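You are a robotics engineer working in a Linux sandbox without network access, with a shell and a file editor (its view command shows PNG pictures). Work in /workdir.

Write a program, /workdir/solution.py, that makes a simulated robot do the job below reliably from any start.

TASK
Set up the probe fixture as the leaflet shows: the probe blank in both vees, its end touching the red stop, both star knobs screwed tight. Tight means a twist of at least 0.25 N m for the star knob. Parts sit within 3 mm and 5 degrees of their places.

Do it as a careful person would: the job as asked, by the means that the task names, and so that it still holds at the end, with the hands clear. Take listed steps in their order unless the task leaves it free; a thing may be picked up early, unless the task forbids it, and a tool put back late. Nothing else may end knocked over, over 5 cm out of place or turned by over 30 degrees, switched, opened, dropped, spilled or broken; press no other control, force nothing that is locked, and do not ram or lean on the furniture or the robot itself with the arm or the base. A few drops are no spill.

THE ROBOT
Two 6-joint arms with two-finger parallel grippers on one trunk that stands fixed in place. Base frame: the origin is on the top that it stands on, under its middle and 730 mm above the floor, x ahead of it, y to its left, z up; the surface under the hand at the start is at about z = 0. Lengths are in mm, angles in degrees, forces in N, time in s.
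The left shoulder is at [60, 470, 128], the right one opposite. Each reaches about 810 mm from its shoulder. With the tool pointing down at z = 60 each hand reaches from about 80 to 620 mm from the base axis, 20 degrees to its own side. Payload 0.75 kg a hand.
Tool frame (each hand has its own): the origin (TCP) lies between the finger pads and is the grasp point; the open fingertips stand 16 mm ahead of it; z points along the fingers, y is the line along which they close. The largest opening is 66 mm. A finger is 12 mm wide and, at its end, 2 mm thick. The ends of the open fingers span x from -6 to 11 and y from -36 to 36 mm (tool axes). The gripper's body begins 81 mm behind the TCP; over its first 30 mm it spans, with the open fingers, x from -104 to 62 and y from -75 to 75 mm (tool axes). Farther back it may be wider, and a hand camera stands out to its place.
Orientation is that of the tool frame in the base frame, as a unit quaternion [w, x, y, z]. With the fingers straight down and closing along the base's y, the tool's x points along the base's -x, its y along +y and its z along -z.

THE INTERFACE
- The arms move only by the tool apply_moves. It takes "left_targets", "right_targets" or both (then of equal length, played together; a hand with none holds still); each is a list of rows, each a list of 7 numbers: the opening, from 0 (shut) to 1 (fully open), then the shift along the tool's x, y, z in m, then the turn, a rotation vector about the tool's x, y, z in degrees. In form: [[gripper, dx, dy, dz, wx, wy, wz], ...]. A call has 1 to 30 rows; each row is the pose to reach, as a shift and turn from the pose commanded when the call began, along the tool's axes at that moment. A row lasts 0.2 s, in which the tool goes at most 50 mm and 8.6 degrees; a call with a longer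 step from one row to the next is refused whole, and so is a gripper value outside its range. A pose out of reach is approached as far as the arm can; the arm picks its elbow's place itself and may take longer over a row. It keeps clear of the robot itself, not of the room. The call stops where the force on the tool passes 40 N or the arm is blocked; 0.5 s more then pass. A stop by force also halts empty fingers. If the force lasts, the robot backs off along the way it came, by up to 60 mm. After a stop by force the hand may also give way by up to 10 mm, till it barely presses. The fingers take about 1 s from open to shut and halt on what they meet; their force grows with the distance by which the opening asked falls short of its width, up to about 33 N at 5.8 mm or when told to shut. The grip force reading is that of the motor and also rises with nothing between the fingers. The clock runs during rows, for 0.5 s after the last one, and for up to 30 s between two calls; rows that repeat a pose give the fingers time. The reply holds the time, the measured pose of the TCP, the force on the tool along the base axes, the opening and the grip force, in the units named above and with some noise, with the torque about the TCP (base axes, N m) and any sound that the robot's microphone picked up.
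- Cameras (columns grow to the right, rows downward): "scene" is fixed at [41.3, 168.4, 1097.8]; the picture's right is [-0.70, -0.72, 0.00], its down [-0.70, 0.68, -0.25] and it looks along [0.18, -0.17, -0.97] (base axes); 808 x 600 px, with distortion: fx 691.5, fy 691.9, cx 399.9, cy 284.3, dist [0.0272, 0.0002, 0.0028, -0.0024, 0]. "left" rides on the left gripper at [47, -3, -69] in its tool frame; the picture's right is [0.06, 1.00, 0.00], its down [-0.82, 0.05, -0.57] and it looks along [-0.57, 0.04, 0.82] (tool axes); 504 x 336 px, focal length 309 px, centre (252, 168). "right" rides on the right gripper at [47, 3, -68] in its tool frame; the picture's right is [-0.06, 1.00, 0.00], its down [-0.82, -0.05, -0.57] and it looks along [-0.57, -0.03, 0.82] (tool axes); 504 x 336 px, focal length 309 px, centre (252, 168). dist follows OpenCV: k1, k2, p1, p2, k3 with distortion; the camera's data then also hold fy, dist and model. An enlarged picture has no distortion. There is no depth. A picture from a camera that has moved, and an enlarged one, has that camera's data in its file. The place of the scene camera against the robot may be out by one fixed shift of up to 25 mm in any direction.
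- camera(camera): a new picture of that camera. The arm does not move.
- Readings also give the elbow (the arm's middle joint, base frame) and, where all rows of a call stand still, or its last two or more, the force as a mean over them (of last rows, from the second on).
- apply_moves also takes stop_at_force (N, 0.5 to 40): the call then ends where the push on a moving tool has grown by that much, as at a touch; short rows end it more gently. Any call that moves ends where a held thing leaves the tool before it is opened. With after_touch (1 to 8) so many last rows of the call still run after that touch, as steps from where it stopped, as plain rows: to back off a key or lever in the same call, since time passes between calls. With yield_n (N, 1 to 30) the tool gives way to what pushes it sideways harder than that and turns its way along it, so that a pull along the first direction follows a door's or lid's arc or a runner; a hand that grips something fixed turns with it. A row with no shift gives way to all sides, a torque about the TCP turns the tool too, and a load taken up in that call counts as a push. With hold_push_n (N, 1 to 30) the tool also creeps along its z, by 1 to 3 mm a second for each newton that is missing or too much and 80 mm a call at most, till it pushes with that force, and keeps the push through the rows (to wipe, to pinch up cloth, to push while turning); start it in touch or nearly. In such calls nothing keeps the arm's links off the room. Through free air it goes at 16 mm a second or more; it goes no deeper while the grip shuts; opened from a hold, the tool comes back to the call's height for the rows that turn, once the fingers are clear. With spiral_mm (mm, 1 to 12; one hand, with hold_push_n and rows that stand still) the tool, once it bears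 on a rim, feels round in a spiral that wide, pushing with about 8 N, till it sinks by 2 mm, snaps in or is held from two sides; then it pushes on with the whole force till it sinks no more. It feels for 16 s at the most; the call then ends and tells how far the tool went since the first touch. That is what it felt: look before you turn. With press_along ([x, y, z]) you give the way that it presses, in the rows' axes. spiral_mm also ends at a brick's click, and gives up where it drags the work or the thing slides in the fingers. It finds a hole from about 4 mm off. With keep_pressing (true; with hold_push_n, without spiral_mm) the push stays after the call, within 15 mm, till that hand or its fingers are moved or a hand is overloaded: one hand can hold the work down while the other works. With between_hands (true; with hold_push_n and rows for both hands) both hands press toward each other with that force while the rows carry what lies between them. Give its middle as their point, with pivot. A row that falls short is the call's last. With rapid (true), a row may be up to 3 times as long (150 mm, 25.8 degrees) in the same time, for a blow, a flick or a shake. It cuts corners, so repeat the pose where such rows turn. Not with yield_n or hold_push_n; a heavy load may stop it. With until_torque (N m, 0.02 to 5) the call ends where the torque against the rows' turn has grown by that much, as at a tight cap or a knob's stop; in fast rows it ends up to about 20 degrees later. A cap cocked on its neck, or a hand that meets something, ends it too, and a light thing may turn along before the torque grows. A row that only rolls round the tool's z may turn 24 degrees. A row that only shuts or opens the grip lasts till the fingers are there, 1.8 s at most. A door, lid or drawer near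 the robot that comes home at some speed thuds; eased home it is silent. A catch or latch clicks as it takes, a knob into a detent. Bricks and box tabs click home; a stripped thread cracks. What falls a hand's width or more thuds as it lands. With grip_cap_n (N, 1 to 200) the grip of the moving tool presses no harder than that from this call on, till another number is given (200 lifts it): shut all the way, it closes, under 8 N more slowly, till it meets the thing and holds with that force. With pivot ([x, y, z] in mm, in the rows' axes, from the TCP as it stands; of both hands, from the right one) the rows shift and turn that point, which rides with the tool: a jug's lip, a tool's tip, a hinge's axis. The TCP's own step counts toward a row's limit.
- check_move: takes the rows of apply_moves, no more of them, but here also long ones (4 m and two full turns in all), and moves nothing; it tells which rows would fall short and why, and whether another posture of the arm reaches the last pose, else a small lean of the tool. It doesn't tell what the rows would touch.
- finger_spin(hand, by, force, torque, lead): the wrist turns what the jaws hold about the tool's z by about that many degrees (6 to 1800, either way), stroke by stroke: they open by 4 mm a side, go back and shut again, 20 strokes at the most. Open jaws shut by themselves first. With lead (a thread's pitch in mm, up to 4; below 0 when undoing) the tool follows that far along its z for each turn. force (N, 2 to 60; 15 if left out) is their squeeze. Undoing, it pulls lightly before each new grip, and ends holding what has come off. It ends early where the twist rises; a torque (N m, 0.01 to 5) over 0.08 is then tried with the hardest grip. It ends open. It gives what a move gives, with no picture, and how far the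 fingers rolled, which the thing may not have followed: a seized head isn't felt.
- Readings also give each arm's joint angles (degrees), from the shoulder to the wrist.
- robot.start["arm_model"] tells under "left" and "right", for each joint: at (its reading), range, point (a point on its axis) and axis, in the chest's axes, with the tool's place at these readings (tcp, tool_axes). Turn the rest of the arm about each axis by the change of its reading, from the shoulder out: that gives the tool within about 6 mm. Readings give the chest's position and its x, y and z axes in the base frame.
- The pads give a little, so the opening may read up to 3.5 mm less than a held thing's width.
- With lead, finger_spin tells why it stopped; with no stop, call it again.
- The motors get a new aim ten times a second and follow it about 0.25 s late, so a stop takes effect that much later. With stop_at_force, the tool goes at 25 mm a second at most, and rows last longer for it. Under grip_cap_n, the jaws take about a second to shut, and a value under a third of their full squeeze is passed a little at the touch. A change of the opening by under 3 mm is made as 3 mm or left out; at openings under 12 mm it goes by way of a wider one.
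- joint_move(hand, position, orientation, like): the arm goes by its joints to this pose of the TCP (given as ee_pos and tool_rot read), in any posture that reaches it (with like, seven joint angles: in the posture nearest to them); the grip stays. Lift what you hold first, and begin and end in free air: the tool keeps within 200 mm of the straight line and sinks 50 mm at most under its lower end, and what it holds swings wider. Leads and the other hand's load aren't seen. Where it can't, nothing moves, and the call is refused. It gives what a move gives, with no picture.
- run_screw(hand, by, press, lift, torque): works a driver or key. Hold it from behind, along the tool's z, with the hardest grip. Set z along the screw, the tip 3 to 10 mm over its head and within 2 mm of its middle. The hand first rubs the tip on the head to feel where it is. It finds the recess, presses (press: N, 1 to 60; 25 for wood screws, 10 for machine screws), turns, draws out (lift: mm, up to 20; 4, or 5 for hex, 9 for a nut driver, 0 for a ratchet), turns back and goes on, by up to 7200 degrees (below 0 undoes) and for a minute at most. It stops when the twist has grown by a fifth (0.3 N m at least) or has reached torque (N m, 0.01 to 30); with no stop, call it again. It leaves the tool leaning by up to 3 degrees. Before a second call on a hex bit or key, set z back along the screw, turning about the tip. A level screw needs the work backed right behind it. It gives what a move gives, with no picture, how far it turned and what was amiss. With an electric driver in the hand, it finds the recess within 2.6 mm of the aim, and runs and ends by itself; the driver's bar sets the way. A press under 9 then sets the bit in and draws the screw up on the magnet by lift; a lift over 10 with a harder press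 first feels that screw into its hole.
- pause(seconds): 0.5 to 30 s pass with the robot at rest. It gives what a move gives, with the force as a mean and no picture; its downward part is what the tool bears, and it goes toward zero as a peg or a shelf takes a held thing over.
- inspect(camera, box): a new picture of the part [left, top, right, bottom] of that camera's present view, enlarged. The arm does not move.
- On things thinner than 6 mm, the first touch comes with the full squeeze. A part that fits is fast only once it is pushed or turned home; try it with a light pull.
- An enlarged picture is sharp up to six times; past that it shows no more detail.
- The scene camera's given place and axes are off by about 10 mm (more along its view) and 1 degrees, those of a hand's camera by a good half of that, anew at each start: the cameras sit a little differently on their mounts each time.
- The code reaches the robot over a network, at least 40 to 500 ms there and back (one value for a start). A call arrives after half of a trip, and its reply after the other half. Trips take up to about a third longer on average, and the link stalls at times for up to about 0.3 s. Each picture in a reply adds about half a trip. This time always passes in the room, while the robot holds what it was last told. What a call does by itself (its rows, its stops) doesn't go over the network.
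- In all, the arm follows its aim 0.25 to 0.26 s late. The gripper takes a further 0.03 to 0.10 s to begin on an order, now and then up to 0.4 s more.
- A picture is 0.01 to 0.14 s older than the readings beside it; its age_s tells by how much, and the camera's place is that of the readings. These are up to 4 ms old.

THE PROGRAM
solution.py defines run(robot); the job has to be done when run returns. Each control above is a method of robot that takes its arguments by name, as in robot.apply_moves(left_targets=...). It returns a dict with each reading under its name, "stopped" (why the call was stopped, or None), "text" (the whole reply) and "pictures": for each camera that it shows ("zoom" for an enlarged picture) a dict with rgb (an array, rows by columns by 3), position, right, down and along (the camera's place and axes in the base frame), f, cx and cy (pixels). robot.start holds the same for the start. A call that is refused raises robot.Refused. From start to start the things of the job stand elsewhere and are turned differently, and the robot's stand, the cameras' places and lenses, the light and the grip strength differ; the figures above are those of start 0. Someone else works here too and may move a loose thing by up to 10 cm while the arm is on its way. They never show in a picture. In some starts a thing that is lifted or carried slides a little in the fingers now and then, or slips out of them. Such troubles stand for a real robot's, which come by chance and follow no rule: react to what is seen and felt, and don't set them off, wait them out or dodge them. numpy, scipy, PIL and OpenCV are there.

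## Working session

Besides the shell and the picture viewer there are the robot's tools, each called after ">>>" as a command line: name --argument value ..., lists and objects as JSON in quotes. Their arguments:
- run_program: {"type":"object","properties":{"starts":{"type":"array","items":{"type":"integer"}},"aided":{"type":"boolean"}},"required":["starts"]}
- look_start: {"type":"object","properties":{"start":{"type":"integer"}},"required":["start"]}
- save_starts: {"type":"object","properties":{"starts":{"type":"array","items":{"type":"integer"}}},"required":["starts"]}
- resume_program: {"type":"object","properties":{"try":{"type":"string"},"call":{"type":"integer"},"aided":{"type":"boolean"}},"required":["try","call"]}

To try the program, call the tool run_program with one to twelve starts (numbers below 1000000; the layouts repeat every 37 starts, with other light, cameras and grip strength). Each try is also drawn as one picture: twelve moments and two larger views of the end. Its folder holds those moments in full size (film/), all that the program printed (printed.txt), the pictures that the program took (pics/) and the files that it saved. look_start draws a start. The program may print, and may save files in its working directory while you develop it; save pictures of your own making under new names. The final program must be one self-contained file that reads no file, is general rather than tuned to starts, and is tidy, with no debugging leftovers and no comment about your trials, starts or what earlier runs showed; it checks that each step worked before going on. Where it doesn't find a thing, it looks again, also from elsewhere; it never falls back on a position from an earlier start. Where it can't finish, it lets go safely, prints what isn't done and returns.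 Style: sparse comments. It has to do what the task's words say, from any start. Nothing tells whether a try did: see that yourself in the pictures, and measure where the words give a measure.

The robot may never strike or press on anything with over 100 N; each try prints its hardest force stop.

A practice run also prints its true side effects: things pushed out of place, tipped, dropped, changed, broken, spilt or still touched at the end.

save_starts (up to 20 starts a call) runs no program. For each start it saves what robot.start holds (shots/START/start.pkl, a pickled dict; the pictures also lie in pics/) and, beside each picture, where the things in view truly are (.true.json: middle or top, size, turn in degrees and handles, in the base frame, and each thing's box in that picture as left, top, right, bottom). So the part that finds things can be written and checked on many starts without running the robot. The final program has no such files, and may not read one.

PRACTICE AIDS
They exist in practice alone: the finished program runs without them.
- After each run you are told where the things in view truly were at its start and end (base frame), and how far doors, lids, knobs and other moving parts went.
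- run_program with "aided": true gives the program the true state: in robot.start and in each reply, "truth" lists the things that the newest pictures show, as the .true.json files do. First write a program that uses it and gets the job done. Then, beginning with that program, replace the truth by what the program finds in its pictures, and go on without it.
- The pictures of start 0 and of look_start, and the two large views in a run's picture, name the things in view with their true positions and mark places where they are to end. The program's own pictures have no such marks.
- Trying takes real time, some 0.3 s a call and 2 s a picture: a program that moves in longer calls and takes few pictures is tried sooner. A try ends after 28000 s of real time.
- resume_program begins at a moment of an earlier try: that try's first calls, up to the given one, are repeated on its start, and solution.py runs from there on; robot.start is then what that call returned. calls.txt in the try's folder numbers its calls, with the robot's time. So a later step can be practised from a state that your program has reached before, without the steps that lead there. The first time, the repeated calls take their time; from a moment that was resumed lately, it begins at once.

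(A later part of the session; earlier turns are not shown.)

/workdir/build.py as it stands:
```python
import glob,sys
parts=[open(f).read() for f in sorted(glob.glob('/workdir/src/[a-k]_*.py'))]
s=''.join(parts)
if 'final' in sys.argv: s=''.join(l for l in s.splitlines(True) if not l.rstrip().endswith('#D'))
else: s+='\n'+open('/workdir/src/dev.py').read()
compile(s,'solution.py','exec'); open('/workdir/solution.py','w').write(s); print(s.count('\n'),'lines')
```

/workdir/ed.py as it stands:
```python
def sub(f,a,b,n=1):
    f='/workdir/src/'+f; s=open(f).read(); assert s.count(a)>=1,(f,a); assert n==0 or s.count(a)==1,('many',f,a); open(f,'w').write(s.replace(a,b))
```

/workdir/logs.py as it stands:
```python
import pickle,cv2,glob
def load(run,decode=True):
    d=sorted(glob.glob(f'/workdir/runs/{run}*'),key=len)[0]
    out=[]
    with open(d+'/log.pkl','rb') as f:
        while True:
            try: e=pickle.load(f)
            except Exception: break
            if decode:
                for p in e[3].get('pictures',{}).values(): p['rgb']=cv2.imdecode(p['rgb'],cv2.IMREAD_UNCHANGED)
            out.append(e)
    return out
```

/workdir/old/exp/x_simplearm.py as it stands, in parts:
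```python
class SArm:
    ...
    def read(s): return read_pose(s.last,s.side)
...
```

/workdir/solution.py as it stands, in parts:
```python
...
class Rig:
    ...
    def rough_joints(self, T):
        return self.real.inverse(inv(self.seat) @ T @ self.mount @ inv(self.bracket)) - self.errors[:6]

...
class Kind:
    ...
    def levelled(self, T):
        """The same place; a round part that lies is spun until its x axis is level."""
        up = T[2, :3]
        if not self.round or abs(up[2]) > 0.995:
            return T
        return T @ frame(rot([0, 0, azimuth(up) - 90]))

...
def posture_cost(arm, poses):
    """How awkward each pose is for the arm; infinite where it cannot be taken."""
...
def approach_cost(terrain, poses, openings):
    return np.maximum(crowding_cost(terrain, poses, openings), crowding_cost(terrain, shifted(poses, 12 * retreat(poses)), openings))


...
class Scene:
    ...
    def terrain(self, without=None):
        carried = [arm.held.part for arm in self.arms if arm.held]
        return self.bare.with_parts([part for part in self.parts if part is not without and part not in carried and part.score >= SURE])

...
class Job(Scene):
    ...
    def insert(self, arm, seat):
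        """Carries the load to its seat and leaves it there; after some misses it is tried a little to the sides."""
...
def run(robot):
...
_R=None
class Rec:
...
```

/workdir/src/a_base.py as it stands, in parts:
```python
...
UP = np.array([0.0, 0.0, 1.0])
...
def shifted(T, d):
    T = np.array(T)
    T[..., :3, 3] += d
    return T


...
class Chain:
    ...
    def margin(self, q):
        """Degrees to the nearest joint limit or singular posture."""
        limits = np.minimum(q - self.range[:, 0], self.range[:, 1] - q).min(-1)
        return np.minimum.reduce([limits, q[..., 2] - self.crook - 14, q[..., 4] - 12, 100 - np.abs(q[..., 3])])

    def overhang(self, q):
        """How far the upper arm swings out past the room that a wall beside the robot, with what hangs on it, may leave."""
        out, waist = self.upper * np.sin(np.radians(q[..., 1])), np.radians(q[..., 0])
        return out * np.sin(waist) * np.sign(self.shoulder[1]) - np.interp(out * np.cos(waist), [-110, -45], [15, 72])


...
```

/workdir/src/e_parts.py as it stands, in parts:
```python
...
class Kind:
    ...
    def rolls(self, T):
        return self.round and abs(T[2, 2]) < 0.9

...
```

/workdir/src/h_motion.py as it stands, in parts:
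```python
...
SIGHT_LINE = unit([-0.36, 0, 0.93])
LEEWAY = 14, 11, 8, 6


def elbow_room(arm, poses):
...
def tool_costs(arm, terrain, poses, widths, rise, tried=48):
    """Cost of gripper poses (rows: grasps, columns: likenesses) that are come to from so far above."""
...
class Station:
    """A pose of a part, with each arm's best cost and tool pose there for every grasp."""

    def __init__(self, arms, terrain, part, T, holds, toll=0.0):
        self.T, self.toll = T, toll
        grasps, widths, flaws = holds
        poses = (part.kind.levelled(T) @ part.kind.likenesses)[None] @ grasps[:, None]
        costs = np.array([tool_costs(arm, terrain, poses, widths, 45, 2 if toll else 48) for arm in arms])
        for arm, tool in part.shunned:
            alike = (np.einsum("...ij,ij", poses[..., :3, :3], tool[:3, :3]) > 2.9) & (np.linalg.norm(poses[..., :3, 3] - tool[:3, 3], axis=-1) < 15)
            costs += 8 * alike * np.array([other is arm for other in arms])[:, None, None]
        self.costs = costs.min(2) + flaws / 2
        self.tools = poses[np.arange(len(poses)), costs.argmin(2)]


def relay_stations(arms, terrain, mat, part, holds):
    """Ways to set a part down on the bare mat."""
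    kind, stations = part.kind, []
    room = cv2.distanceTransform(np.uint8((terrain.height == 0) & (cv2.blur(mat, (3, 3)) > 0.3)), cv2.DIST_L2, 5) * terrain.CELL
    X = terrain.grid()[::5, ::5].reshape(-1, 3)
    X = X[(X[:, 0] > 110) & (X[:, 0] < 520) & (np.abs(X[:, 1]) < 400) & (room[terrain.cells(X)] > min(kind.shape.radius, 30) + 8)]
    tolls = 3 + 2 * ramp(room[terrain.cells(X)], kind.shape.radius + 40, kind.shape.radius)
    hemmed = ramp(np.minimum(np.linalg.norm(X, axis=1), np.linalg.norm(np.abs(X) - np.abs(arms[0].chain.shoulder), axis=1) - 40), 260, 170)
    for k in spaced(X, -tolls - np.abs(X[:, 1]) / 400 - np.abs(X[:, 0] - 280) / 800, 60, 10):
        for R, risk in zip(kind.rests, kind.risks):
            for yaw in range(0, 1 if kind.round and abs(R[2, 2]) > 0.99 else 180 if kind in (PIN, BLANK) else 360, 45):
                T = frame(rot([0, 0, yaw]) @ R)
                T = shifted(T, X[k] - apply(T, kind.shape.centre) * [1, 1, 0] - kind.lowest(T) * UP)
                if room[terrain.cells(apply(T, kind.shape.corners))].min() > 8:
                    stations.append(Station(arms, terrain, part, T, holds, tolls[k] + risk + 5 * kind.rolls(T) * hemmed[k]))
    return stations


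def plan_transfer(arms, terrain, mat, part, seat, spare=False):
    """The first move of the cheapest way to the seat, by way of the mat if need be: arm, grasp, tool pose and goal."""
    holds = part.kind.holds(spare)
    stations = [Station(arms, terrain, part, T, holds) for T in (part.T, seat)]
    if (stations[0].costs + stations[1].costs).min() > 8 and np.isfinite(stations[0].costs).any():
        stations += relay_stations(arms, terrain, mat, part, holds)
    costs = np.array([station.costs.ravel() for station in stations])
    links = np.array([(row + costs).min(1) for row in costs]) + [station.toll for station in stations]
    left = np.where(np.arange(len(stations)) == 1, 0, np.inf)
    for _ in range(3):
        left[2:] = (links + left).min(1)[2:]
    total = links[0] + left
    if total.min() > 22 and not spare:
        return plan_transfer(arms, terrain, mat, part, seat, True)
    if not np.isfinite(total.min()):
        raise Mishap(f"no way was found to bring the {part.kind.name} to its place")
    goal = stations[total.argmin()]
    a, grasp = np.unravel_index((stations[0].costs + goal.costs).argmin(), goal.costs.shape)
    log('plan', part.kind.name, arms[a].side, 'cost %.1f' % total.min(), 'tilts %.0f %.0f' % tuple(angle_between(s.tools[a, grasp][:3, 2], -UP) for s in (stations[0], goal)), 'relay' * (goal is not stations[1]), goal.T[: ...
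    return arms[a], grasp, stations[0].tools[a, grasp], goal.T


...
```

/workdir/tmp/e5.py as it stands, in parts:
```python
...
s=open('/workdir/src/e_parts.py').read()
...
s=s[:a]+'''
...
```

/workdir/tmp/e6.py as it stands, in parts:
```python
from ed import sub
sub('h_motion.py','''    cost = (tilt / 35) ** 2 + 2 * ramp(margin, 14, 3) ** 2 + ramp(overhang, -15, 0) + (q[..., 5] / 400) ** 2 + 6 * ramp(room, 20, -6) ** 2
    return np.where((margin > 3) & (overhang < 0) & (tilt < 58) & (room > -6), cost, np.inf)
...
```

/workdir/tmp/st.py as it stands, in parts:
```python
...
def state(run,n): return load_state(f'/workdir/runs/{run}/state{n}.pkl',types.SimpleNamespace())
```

```bash
cd /workdir && cat > tmp/hov.py <<'EOF'
import sys,os,pickle,glob
sys.path.insert(0,'/workdir')
from logs import load
RUN=sys.argv[1]; CALL=int(sys.argv[2])
d=sorted(glob.glob(f'/workdir/runs/{RUN}*'),key=len)[0]
L=[e for e in load(RUN,False) if not e[1].startswith('note')]
os.makedirs('/workdir/tmp/rp'+RUN,exist_ok=True); os.chdir('/workdir/tmp/rp'+RUN)
exec(open(d+'/solution.py').read())
exec(open('/workdir/src/state.py').read())
def dec(r):
    r=dict(r); r['pictures']={c:dict(p,rgb=cv2.imdecode(p['rgb'],-1)) for c,p in r['pictures'].items()}; return r
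class Fake:
    class Refused(Exception): pass
    def __init__(s): s.start=dec(L[0][3]); s.i=0
    def __getattr__(s,name):
        def call(**kw):
            if s.i+1>=len(L): sys.exit()
            if L[s.i+1][0]!=_R.n: raise s.Refused('replayed refusal')
            s.i+=1; assert L[s.i][1]==name,(s.i,name,L[s.i][1]); return dec(L[s.i][3])
        return call
note=note_fit=lambda *a,**k:None
Rec.put=lambda s,name,kw,r: None
_h=Job.hover
def hover(s,arm,goal,rise):
    if _R.n>=CALL:
        load=arm.held; kind=load.kind; terrain=s.terrain()
        grasps,widths,flaws=load.holds
        poses=((kind.levelled(goal)@kind.likenesses)[None]@grasps[:,None])[0]
        q=arm.rig.rough_joints(poses)
        print('posture',posture_cost(arm,poses)); print('raised',posture_cost(arm,shifted(poses,45*UP)))
        print('margin',arm.chain.margin(q)); print('overhang',arm.chain.overhang(q)); print('overhang45',arm.chain.overhang(arm.rig.rough_joints(shifted(poses,45*UP))))
        print('crowd',approach_cost(terrain,poses,np.full(len(poses),widths[0]+6)))
        sys.exit()
    return _h(s,arm,goal,rise)
Job.hover=hover
run(Fake())
EOF
export OMP_NUM_THREADS=1; (timeout 560 python tmp/hov.py 021_start58 639 > tmp/hov58.txt 2>&1 &) ; timeout 560 python tmp/hov.py 021_start54 632; cat tmp/hov58.txt; grep -n "def overhang" -A12 src/a_base.py; grep -n "def margin" -A6 src/a_base.py;  grep -n "def inverse" -A30 src/a_base.py
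```

```text
posture [ inf 1.41 0.29 0.08 0.07 0.07 0.19 0.99  inf  inf  inf  inf  inf  inf  inf  inf  inf  inf  inf  inf  inf  inf  inf  inf]
raised [inf inf inf inf inf inf inf inf inf inf inf inf inf inf inf inf inf inf inf inf inf inf inf inf]
margin [ -5.84   5.03  10.4   13.36  14.44  13.78  11.3    6.6   -2.09 -13.96 -13.96 -13.96 -13.96 -13.96 -13.96 -13.96 -13.96 -13.96 -13.96 -13.96 -13.96 -13.96 -13.96 -13.96]
overhang [-334.27 -318.73 -309.66 -303.98 -301.28 -301.51 -304.75 -311.34 -323.02 -336.86 -337.11 -337.66 -338.45 -339.41 -340.47 -341.54 -342.56 -343.45 -344.16 -344.67 -344.94 -344.98 -344.77 -344.34]
overhang45 [-334.16 -333.21 -323.08 -311.66 -307.65 -308.6  -315.67 -327.78 -327.58 -327.69 -328.12 -328.83 -329.75 -330.82 -331.95 -333.05 -334.06 -334.91 -335.54 -335.94 -336.07 -335.94 -335.57 -334.96]
crowd [1.4  3.9   inf  inf  inf 3.3  0.8  1.03 1.4  1.4   inf  inf  inf  inf  inf 1.4  1.4  1.04 0.8  3.63  inf  inf 3.9  1.4 ]
posture [ inf  inf  inf  inf  inf  inf  inf  inf  inf  inf  inf  inf 1.29 0.26 0.07 0.06 0.06 0.07 0.29 1.38  inf  inf  inf  inf]
raised [inf inf inf inf inf inf inf inf inf inf inf inf inf inf inf inf inf inf inf inf inf inf inf inf]
margin [-14.46 -14.46 -14.46 -14.46 -14.46 -14.46 -14.46 -14.46 -14.46 -14.46 -14.46  -3.71   5.44  10.59  13.68  15.15  15.11  13.57  10.39   5.12  -4.41 -14.46 -14.46 -14.46]
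overhang [-295.25 -296.93 -298.79 -300.71 -302.57 -304.25 -305.65 -306.7  -307.33 -307.5  -307.19 -294.39 -281.38 -272.63 -266.41 -262.47 -260.83 -261.57 -264.81 -270.95 -281.97 -292.42 -292.9  -293.87]
overhang45 [-287.35 -289.07 -290.93 -292.82 -294.61 -296.2  -297.49 -298.4  -298.88 -298.89 -298.42 -297.5  -296.16 -289.73 -275.79 -270.03 -268.36 -270.85 -282.66 -284.56 -284.11 -284.2  -284.82 -285.89]
crowd [0. 0. 0. 0. 0. 0. 0. 0. 0. 0. 0. 0. 0. 0. 0. 0. 0. 0. 0. 0. 0. 0. 0. 0.]
124:    def overhang(self, q):
125-        """How far the upper arm swings out past the room that a wall beside the robot, with what hangs on it, may leave."""
126-        out, waist = self.upper * np.sin(np.radians(q[..., 1])), np.radians(q[..., 0])
127-        return out * np.sin(waist) * np.sign(self.shoulder[1]) - np.interp(out * np.cos(waist), [-110, -45], [15, 72])
128-
129-
130-def read_pose(reply, side):
131-    w, x, y, z = reply[side + "_tool_rot"]
132-    return frame(Rotation.from_quat([x, y, z, w]).as_matrix(), reply[side + "_ee_pos"])
119:    def margin(self, q):
120-        """Degrees to the nearest joint limit or singular posture."""
121-        limits = np.minimum(q - self.range[:, 0], self.range[:, 1] - q).min(-1)
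122-        return np.minimum.reduce([limits, q[..., 2] - self.crook - 14, q[..., 4] - 12, 100 - np.abs(q[..., 3])])
123-
124-    def overhang(self, q):
125-        """How far the upper arm swings out past the room that a wall beside the robot, with what hangs on it, may leave."""
107:    def inverse(self, T):
108-        """Elbow-up joint angles of one pose or many; out of reach the arm is stretched."""
109-        w = T[..., :3, 3] - T[..., :3, 2] * self.hand - self.shoulder
110-        c = np.clip(((w * w).sum(-1) - self.upper ** 2 - self.fore ** 2) / (2 * self.upper * self.fore), -1, 1)
111-        waist, bend = np.arctan2(w[..., 1], w[..., 0]), np.arccos(c)
112-        lean = np.arctan2(np.hypot(w[..., 0], w[..., 1]), w[..., 2]) - np.arctan2(self.fore * np.sin(bend), self.upper + self.fore * c)
113-        cw, sw, cp, sp = np.cos(waist), np.sin(waist), np.cos(lean + bend), np.sin(lean + bend)
114-        M = np.stack([cp * cw, cp * sw, -sp, -sw, cw, 0 * cw, sp * cw, sp * sw, cp], -1).reshape(*np.shape(c), 3, 3) @ T[..., :3, :3]
115-        q = np.stack([waist, lean, bend, np.arctan2(M[..., 1, 2], M[..., 0, 2]), np.arccos(np.clip(M[..., 2, 2], -1, 1)),
116-                      np.arctan2(M[..., 2, 1], -M[..., 2, 0])], -1)
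117-        return np.degrees(q) + [0, -self.crook, self.crook, 0, 0, 0]
118-
119-    def margin(self, q):
120-        """Degrees to the nearest joint limit or singular posture."""
121-        limits = np.minimum(q - self.range[:, 0], self.range[:, 1] - q).min(-1)
122-        return np.minimum.reduce([limits, q[..., 2] - self.crook - 14, q[..., 4] - 12, 100 - np.abs(q[..., 3])])
123-
124-    def overhang(self, q):
125-        """How far the upper arm swings out past the room that a wall beside the robot, with what hangs on it, may leave."""
126-        out, waist = self.upper * np.sin(np.radians(q[..., 1])), np.radians(q[..., 0])
127-        return out * np.sin(waist) * np.sign(self.shoulder[1]) - np.interp(out * np.cos(waist), [-110, -45], [15, 72])
128-
129-
130-def read_pose(reply, side):
131-    w, x, y, z = reply[side + "_tool_rot"]
132-    return frame(Rotation.from_quat([x, y, z, w]).as_matrix(), reply[side + "_ee_pos"])
```

```bash
cd /workdir && python - <<'EOF'
from ed import sub
sub('h_motion.py','''    """A pose of a part, with each arm's best cost and tool pose there for every grasp."""

    def __init__(self, arms, terrain, part, T, holds, toll=0.0):''','''    """A pose of a part, with each arm's best cost and tool pose there for every grasp; planned goals keep more headroom."""

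    def __init__(self, arms, terrain, part, T, holds, toll=0.0, rise=45):''')
sub('h_motion.py','tool_costs(arm, terrain, poses, widths, 45, 2 if toll else 48)','tool_costs(arm, terrain, poses, widths, rise, 2 if toll else 48)')
sub('h_motion.py','tolls[k] + risk + 5 * kind.rolls(T) * hemmed[k]))','tolls[k] + risk + 5 * kind.rolls(T) * hemmed[k], HEADROOM))')
sub('h_motion.py','stations = [Station(arms, terrain, part, T, holds) for T in (part.T, seat)]','stations = [Station(arms, terrain, part, part.T, holds), Station(arms, terrain, part, seat, holds, rise=HEADROOM)]')
sub('h_motion.py','LEEWAY = 14, 11, 8, 6\n','LEEWAY = 14, 11, 8, 6\nHEADROOM = 75\n')
EOF
python build.py && python lint.py | grep -v "unused local"; grep -B14 -A12 "did not close round" runs/021_start72/log.txt | cut -c1-200; echo; grep -B8 -A8 "left the fingers" runs/021_start37/log.txt | cut -c1-200; grep -E "twin|REBASE|SHORT| tie " runs/021_start*/log.txt | cut -c1-150
```

```text
2300 lines
never read: ['__getattr__', 'better', 'call', 'cover', 'marks', 'shifts']
787|1271   seated star knob [0.23 0.09 0.19] tilt 0.9 [0.76 0.68 0.66 0.48 0.45 0.76]
787|1271 tighten right 300 [  51.61   54.53   29.56   -0.09   99.45 -147.89]
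791|1280   plate agreement 0.82
794|1286   stroke [-0.5  -0.81  4.11] w 38.5 [-0.41, 0.0, 0.02] [6.6, 9.3, -0.1]
795|1292     turned 299 False None [-0.15, -0.02, 0.03] [4.8, 5.3, 0.0] [ 0.4  -0.62  0.94]
799|1298   stroke [ 0.19 -0.14  2.29] w 38.9 [0.09, -0.04, 0.05] [-4.7, -5.5, 0.1]
800|1304     turned 299 False None [-0.14, -0.02, 0.04] [1.7, 1.8, 10.2] [ 0.01 -1.08  1.08]
804|1312   stroke [-0.92 -0.05  1.08] w 38.5 [-0.04, -0.07, -0.04] [3.2, 4.0, -1.2]
805|1317     turned 299 False None [-0.05, -0.02, 0.06] [4.6, 4.3, -2.9] [ 0.73 -0.39  1.22]
809|1325   stroke [-0.82  1.01  2.28] w 38.9 [0.14, -0.12, 0.01] [-6.1, -7.1, 0.2]
810|1331     turned 299 False None [0.09, -0.29, 0.03] [-6.1, -8.8, 0.4] [0.71 0.04 0.9 ]
814|1338   stroke [-0.89 -1.19 -1.28] w 38.5 [0.07, 0.17, 0.02] [4.3, 6.1, -0.8]
815|1344     turned 299 False None [0.15, 0.08, 0.03] [4.5, 3.9, -0.4] [ 0.59 -0.3  -3.85]
819|1351   stroke [1.44 0.84 6.35] w 38.5 [-0.13, -0.16, 0.04] [-0.9, -1.9, -6.0]
819|1351 MISHAP the fingers did not close round the star knob
821|1355 tighten right 300 [  51.61   54.54   29.53   -0.09   99.47 -147.88]
824|1357   plate agreement 0.80
827|1363   stroke [-0.64 -0.49 -0.52] w 38.9 [0.14, -0.12, 0.0] [-2.9, -3.3, -9.4]
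828|1368     turned 300 False None [0.07, -0.23, 0.06] [-1.0, -1.4, -8.0] [ 0.67 -0.14 -1.06]
832|1375   stroke [0.74 0.62 3.89] w 38.9 [0.0, -0.03, -0.04] [-2.8, -3.8, 3.0]
833|1381     turned 299 False None [-0.08, 0.24, 0.03] [-2.2, -1.0, 1.0] [0.66 0.83 2.65]
837|1389   stroke [0.23 1.07 0.96] w 38.1 [-0.09, -0.15, -0.05] [0.9, 1.9, -3.4]
838|1392     turned 102 False stopped in row 10 (right hand): the torque grew by the amount asked; the commanded pose is now the measured one [-0.02, 0.1, -0.22] [-1.1, -0.3, 0.3] [0.33 0.76 0.98]
843|1398   stroke [-1.07 -0.79 -1.38] w 38.1 [-0.26, 0.08, 0.02] [3.3, 3.5, 7.4]
844|1404     turned 30 True stopped in row 15 (right hand): the torque grew by the amount asked; the commanded pose is now the measured one [0.14, -0.13, -0.28] [-1.7, -2.6, -4.0] [-1.54  0.85 -2.54]
851|1415   seated star knob [ 0.12  0.74 -1.27] tilt 0.7 [0.79 0.74 0.74 0.44 0.38 0.74]

340|710   shut w 22.4 off 0.3 [ 0.13  0.   -0.4 ]
342|713   gauge 0 [0.8 0.8 0.8] [ 0.16  0.05 -0.2 ] [-0.31  0.37  0.  ] w 22.4
345|718   gauge 0 [0.79 0.79 0.79] [ 0.14  0.   -0.14] [0.01 0.17 0.  ] w 22.4
346|718   plate agreement 0.54
348|724   over [ 0.58  0.45 -1.01]
349|726   in [0.67 0.1  4.09] [-0.1, -4.3, 7.0]
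350|728   in [ 0.38 -0.01  3.69] [0.0, -3.1, 13.0]
350|728   missed
353|732 MISHAP the height setter left the fingers
359|747 examine height setter [141.27  19.05  40.47] moved [-6.14 -2.33  1.27] tilt 165 score 0.03 T5
369|771 spot height setter 14000 [117. -22.  17.] t180 s0.70 T1;
373|782 examine first height setter [116.72 -21.71  17.02] tilt 180 score 0.78
375|788 examine height setter [116.91 -21.76  17.04] moved [-0.09 -0.14  0.2 ] tilt 180 score 0.68 T1
375|788 plan height setter right cost 20.3 tilts 45 45 relay [168.84 158.84  12.  ]
379|813   near 40 [-0.02 -0.04 -0.03] share 0.37
382|818   near 14 [-0.03 -0.07 -0.03] share 0.44
384|823   at grasp [-1.06 -0.75 -0.32] opening 22
runs/021_start37/log.txt:89|180 tie right 0.9102564102564102 0.8926940639269406
runs/021_start37/log.txt:105|212 tie left 0.9638472032742156 0.9640449438202248
runs/021_start38/log.txt:89|147 tie right 0.9398496240601504 0.9090909090909091
runs/021_start38/log.txt:105|172 tie left 0.9551414768806074 0.9625550660792952
runs/021_start41/log.txt:89|170 tie right 0.9466292134831461 0.9527896995708155
runs/021_start41/log.txt:105|200 tie left 0.9386823222439661 0.9446902654867256
runs/021_start41/log.txt:159|328 SHORT [] [-34.6   20.97  90.61 -15.79  86.35 -38.93] [0.6, 0.7, -0.7]
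runs/021_start46/log.txt:89|147 tie right 0.9337016574585635 0.9151376146788991
runs/021_start46/log.txt:105|172 tie left 0.9400218102508179 0.9302884615384616
runs/021_start54/log.txt:89|146 tie right 0.3 0.2777777777777778
runs/021_start54/log.txt:89|146 twin [258.31 107.63 373.12] [280.74 101.22 370.91] 0.9433656957928802
runs/021_start54/log.txt:105|175 tie left 0.9743160245672808 0.9743589743589743
runs/021_start55/log.txt:89|136 tie right 0.9461593682699211 0.9393258426966292
runs/021_start55/log.txt:105|158 tie left 0.957931638913234 0.9371980676328503
runs/021_start55/log.txt:631|962 SHORT [] [61.38 34.5  66.72  1.08 88.78  2.22] [-1.1, -1.4, -3.9]
runs/021_start58/log.txt:89|140 tie right 0.9622266401590457 0.9385964912280702
runs/021_start58/log.txt:105|165 tie left 0.9645697758496024 0.9432624113475178
runs/021_start62/log.txt:89|169 tie right 0.9629629629629629 0.944954128440367
runs/021_start62/log.txt:105|201 tie left 0.9714795008912656 0.961456102783726
runs/021_start63/log.txt:89|137 tie right 0.9664804469273743 0.9771689497716894
runs/021_start63/log.txt:105|161 tie left 0.947076923076923 0.9289099526066351
runs/021_start63/log.txt:252|409 SHORT [] [ -18.93   23.35   86.39    3.8    73.15 -142.33] [-0.7, -0.5, -1.5]
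runs/021_start66/log.txt:89|143 tie right 0.9480354879594424 0.9282407407407407
runs/021_start66/log.txt:105|170 tie left 0.9579439252336449 0.9420289855072463
runs/021_start69/log.txt:89|140 tie right 0.9587554269175108 0.9531615925058547
runs/021_start69/log.txt:105|164 tie left 0.9534632034632035 0.9551122194513716
runs/021_start72/log.txt:89|140 tie right 0.9680102367242482 0.9651972157772621
runs/021_start72/log.txt:105|163 tie left 0.9283314669652856 0.912751677852349
```

```bash
cd /workdir && cp -r src old/src_run022 && grep -h SOUND runs/0{18,19,20,21}_start*/log.txt | sed 's/^[0-9|]* //' | cut -c1-120 | sort | uniq -c | sort -rn | head
```

```text
grep: runs/019_start*/log.txt: No such file or directory
```

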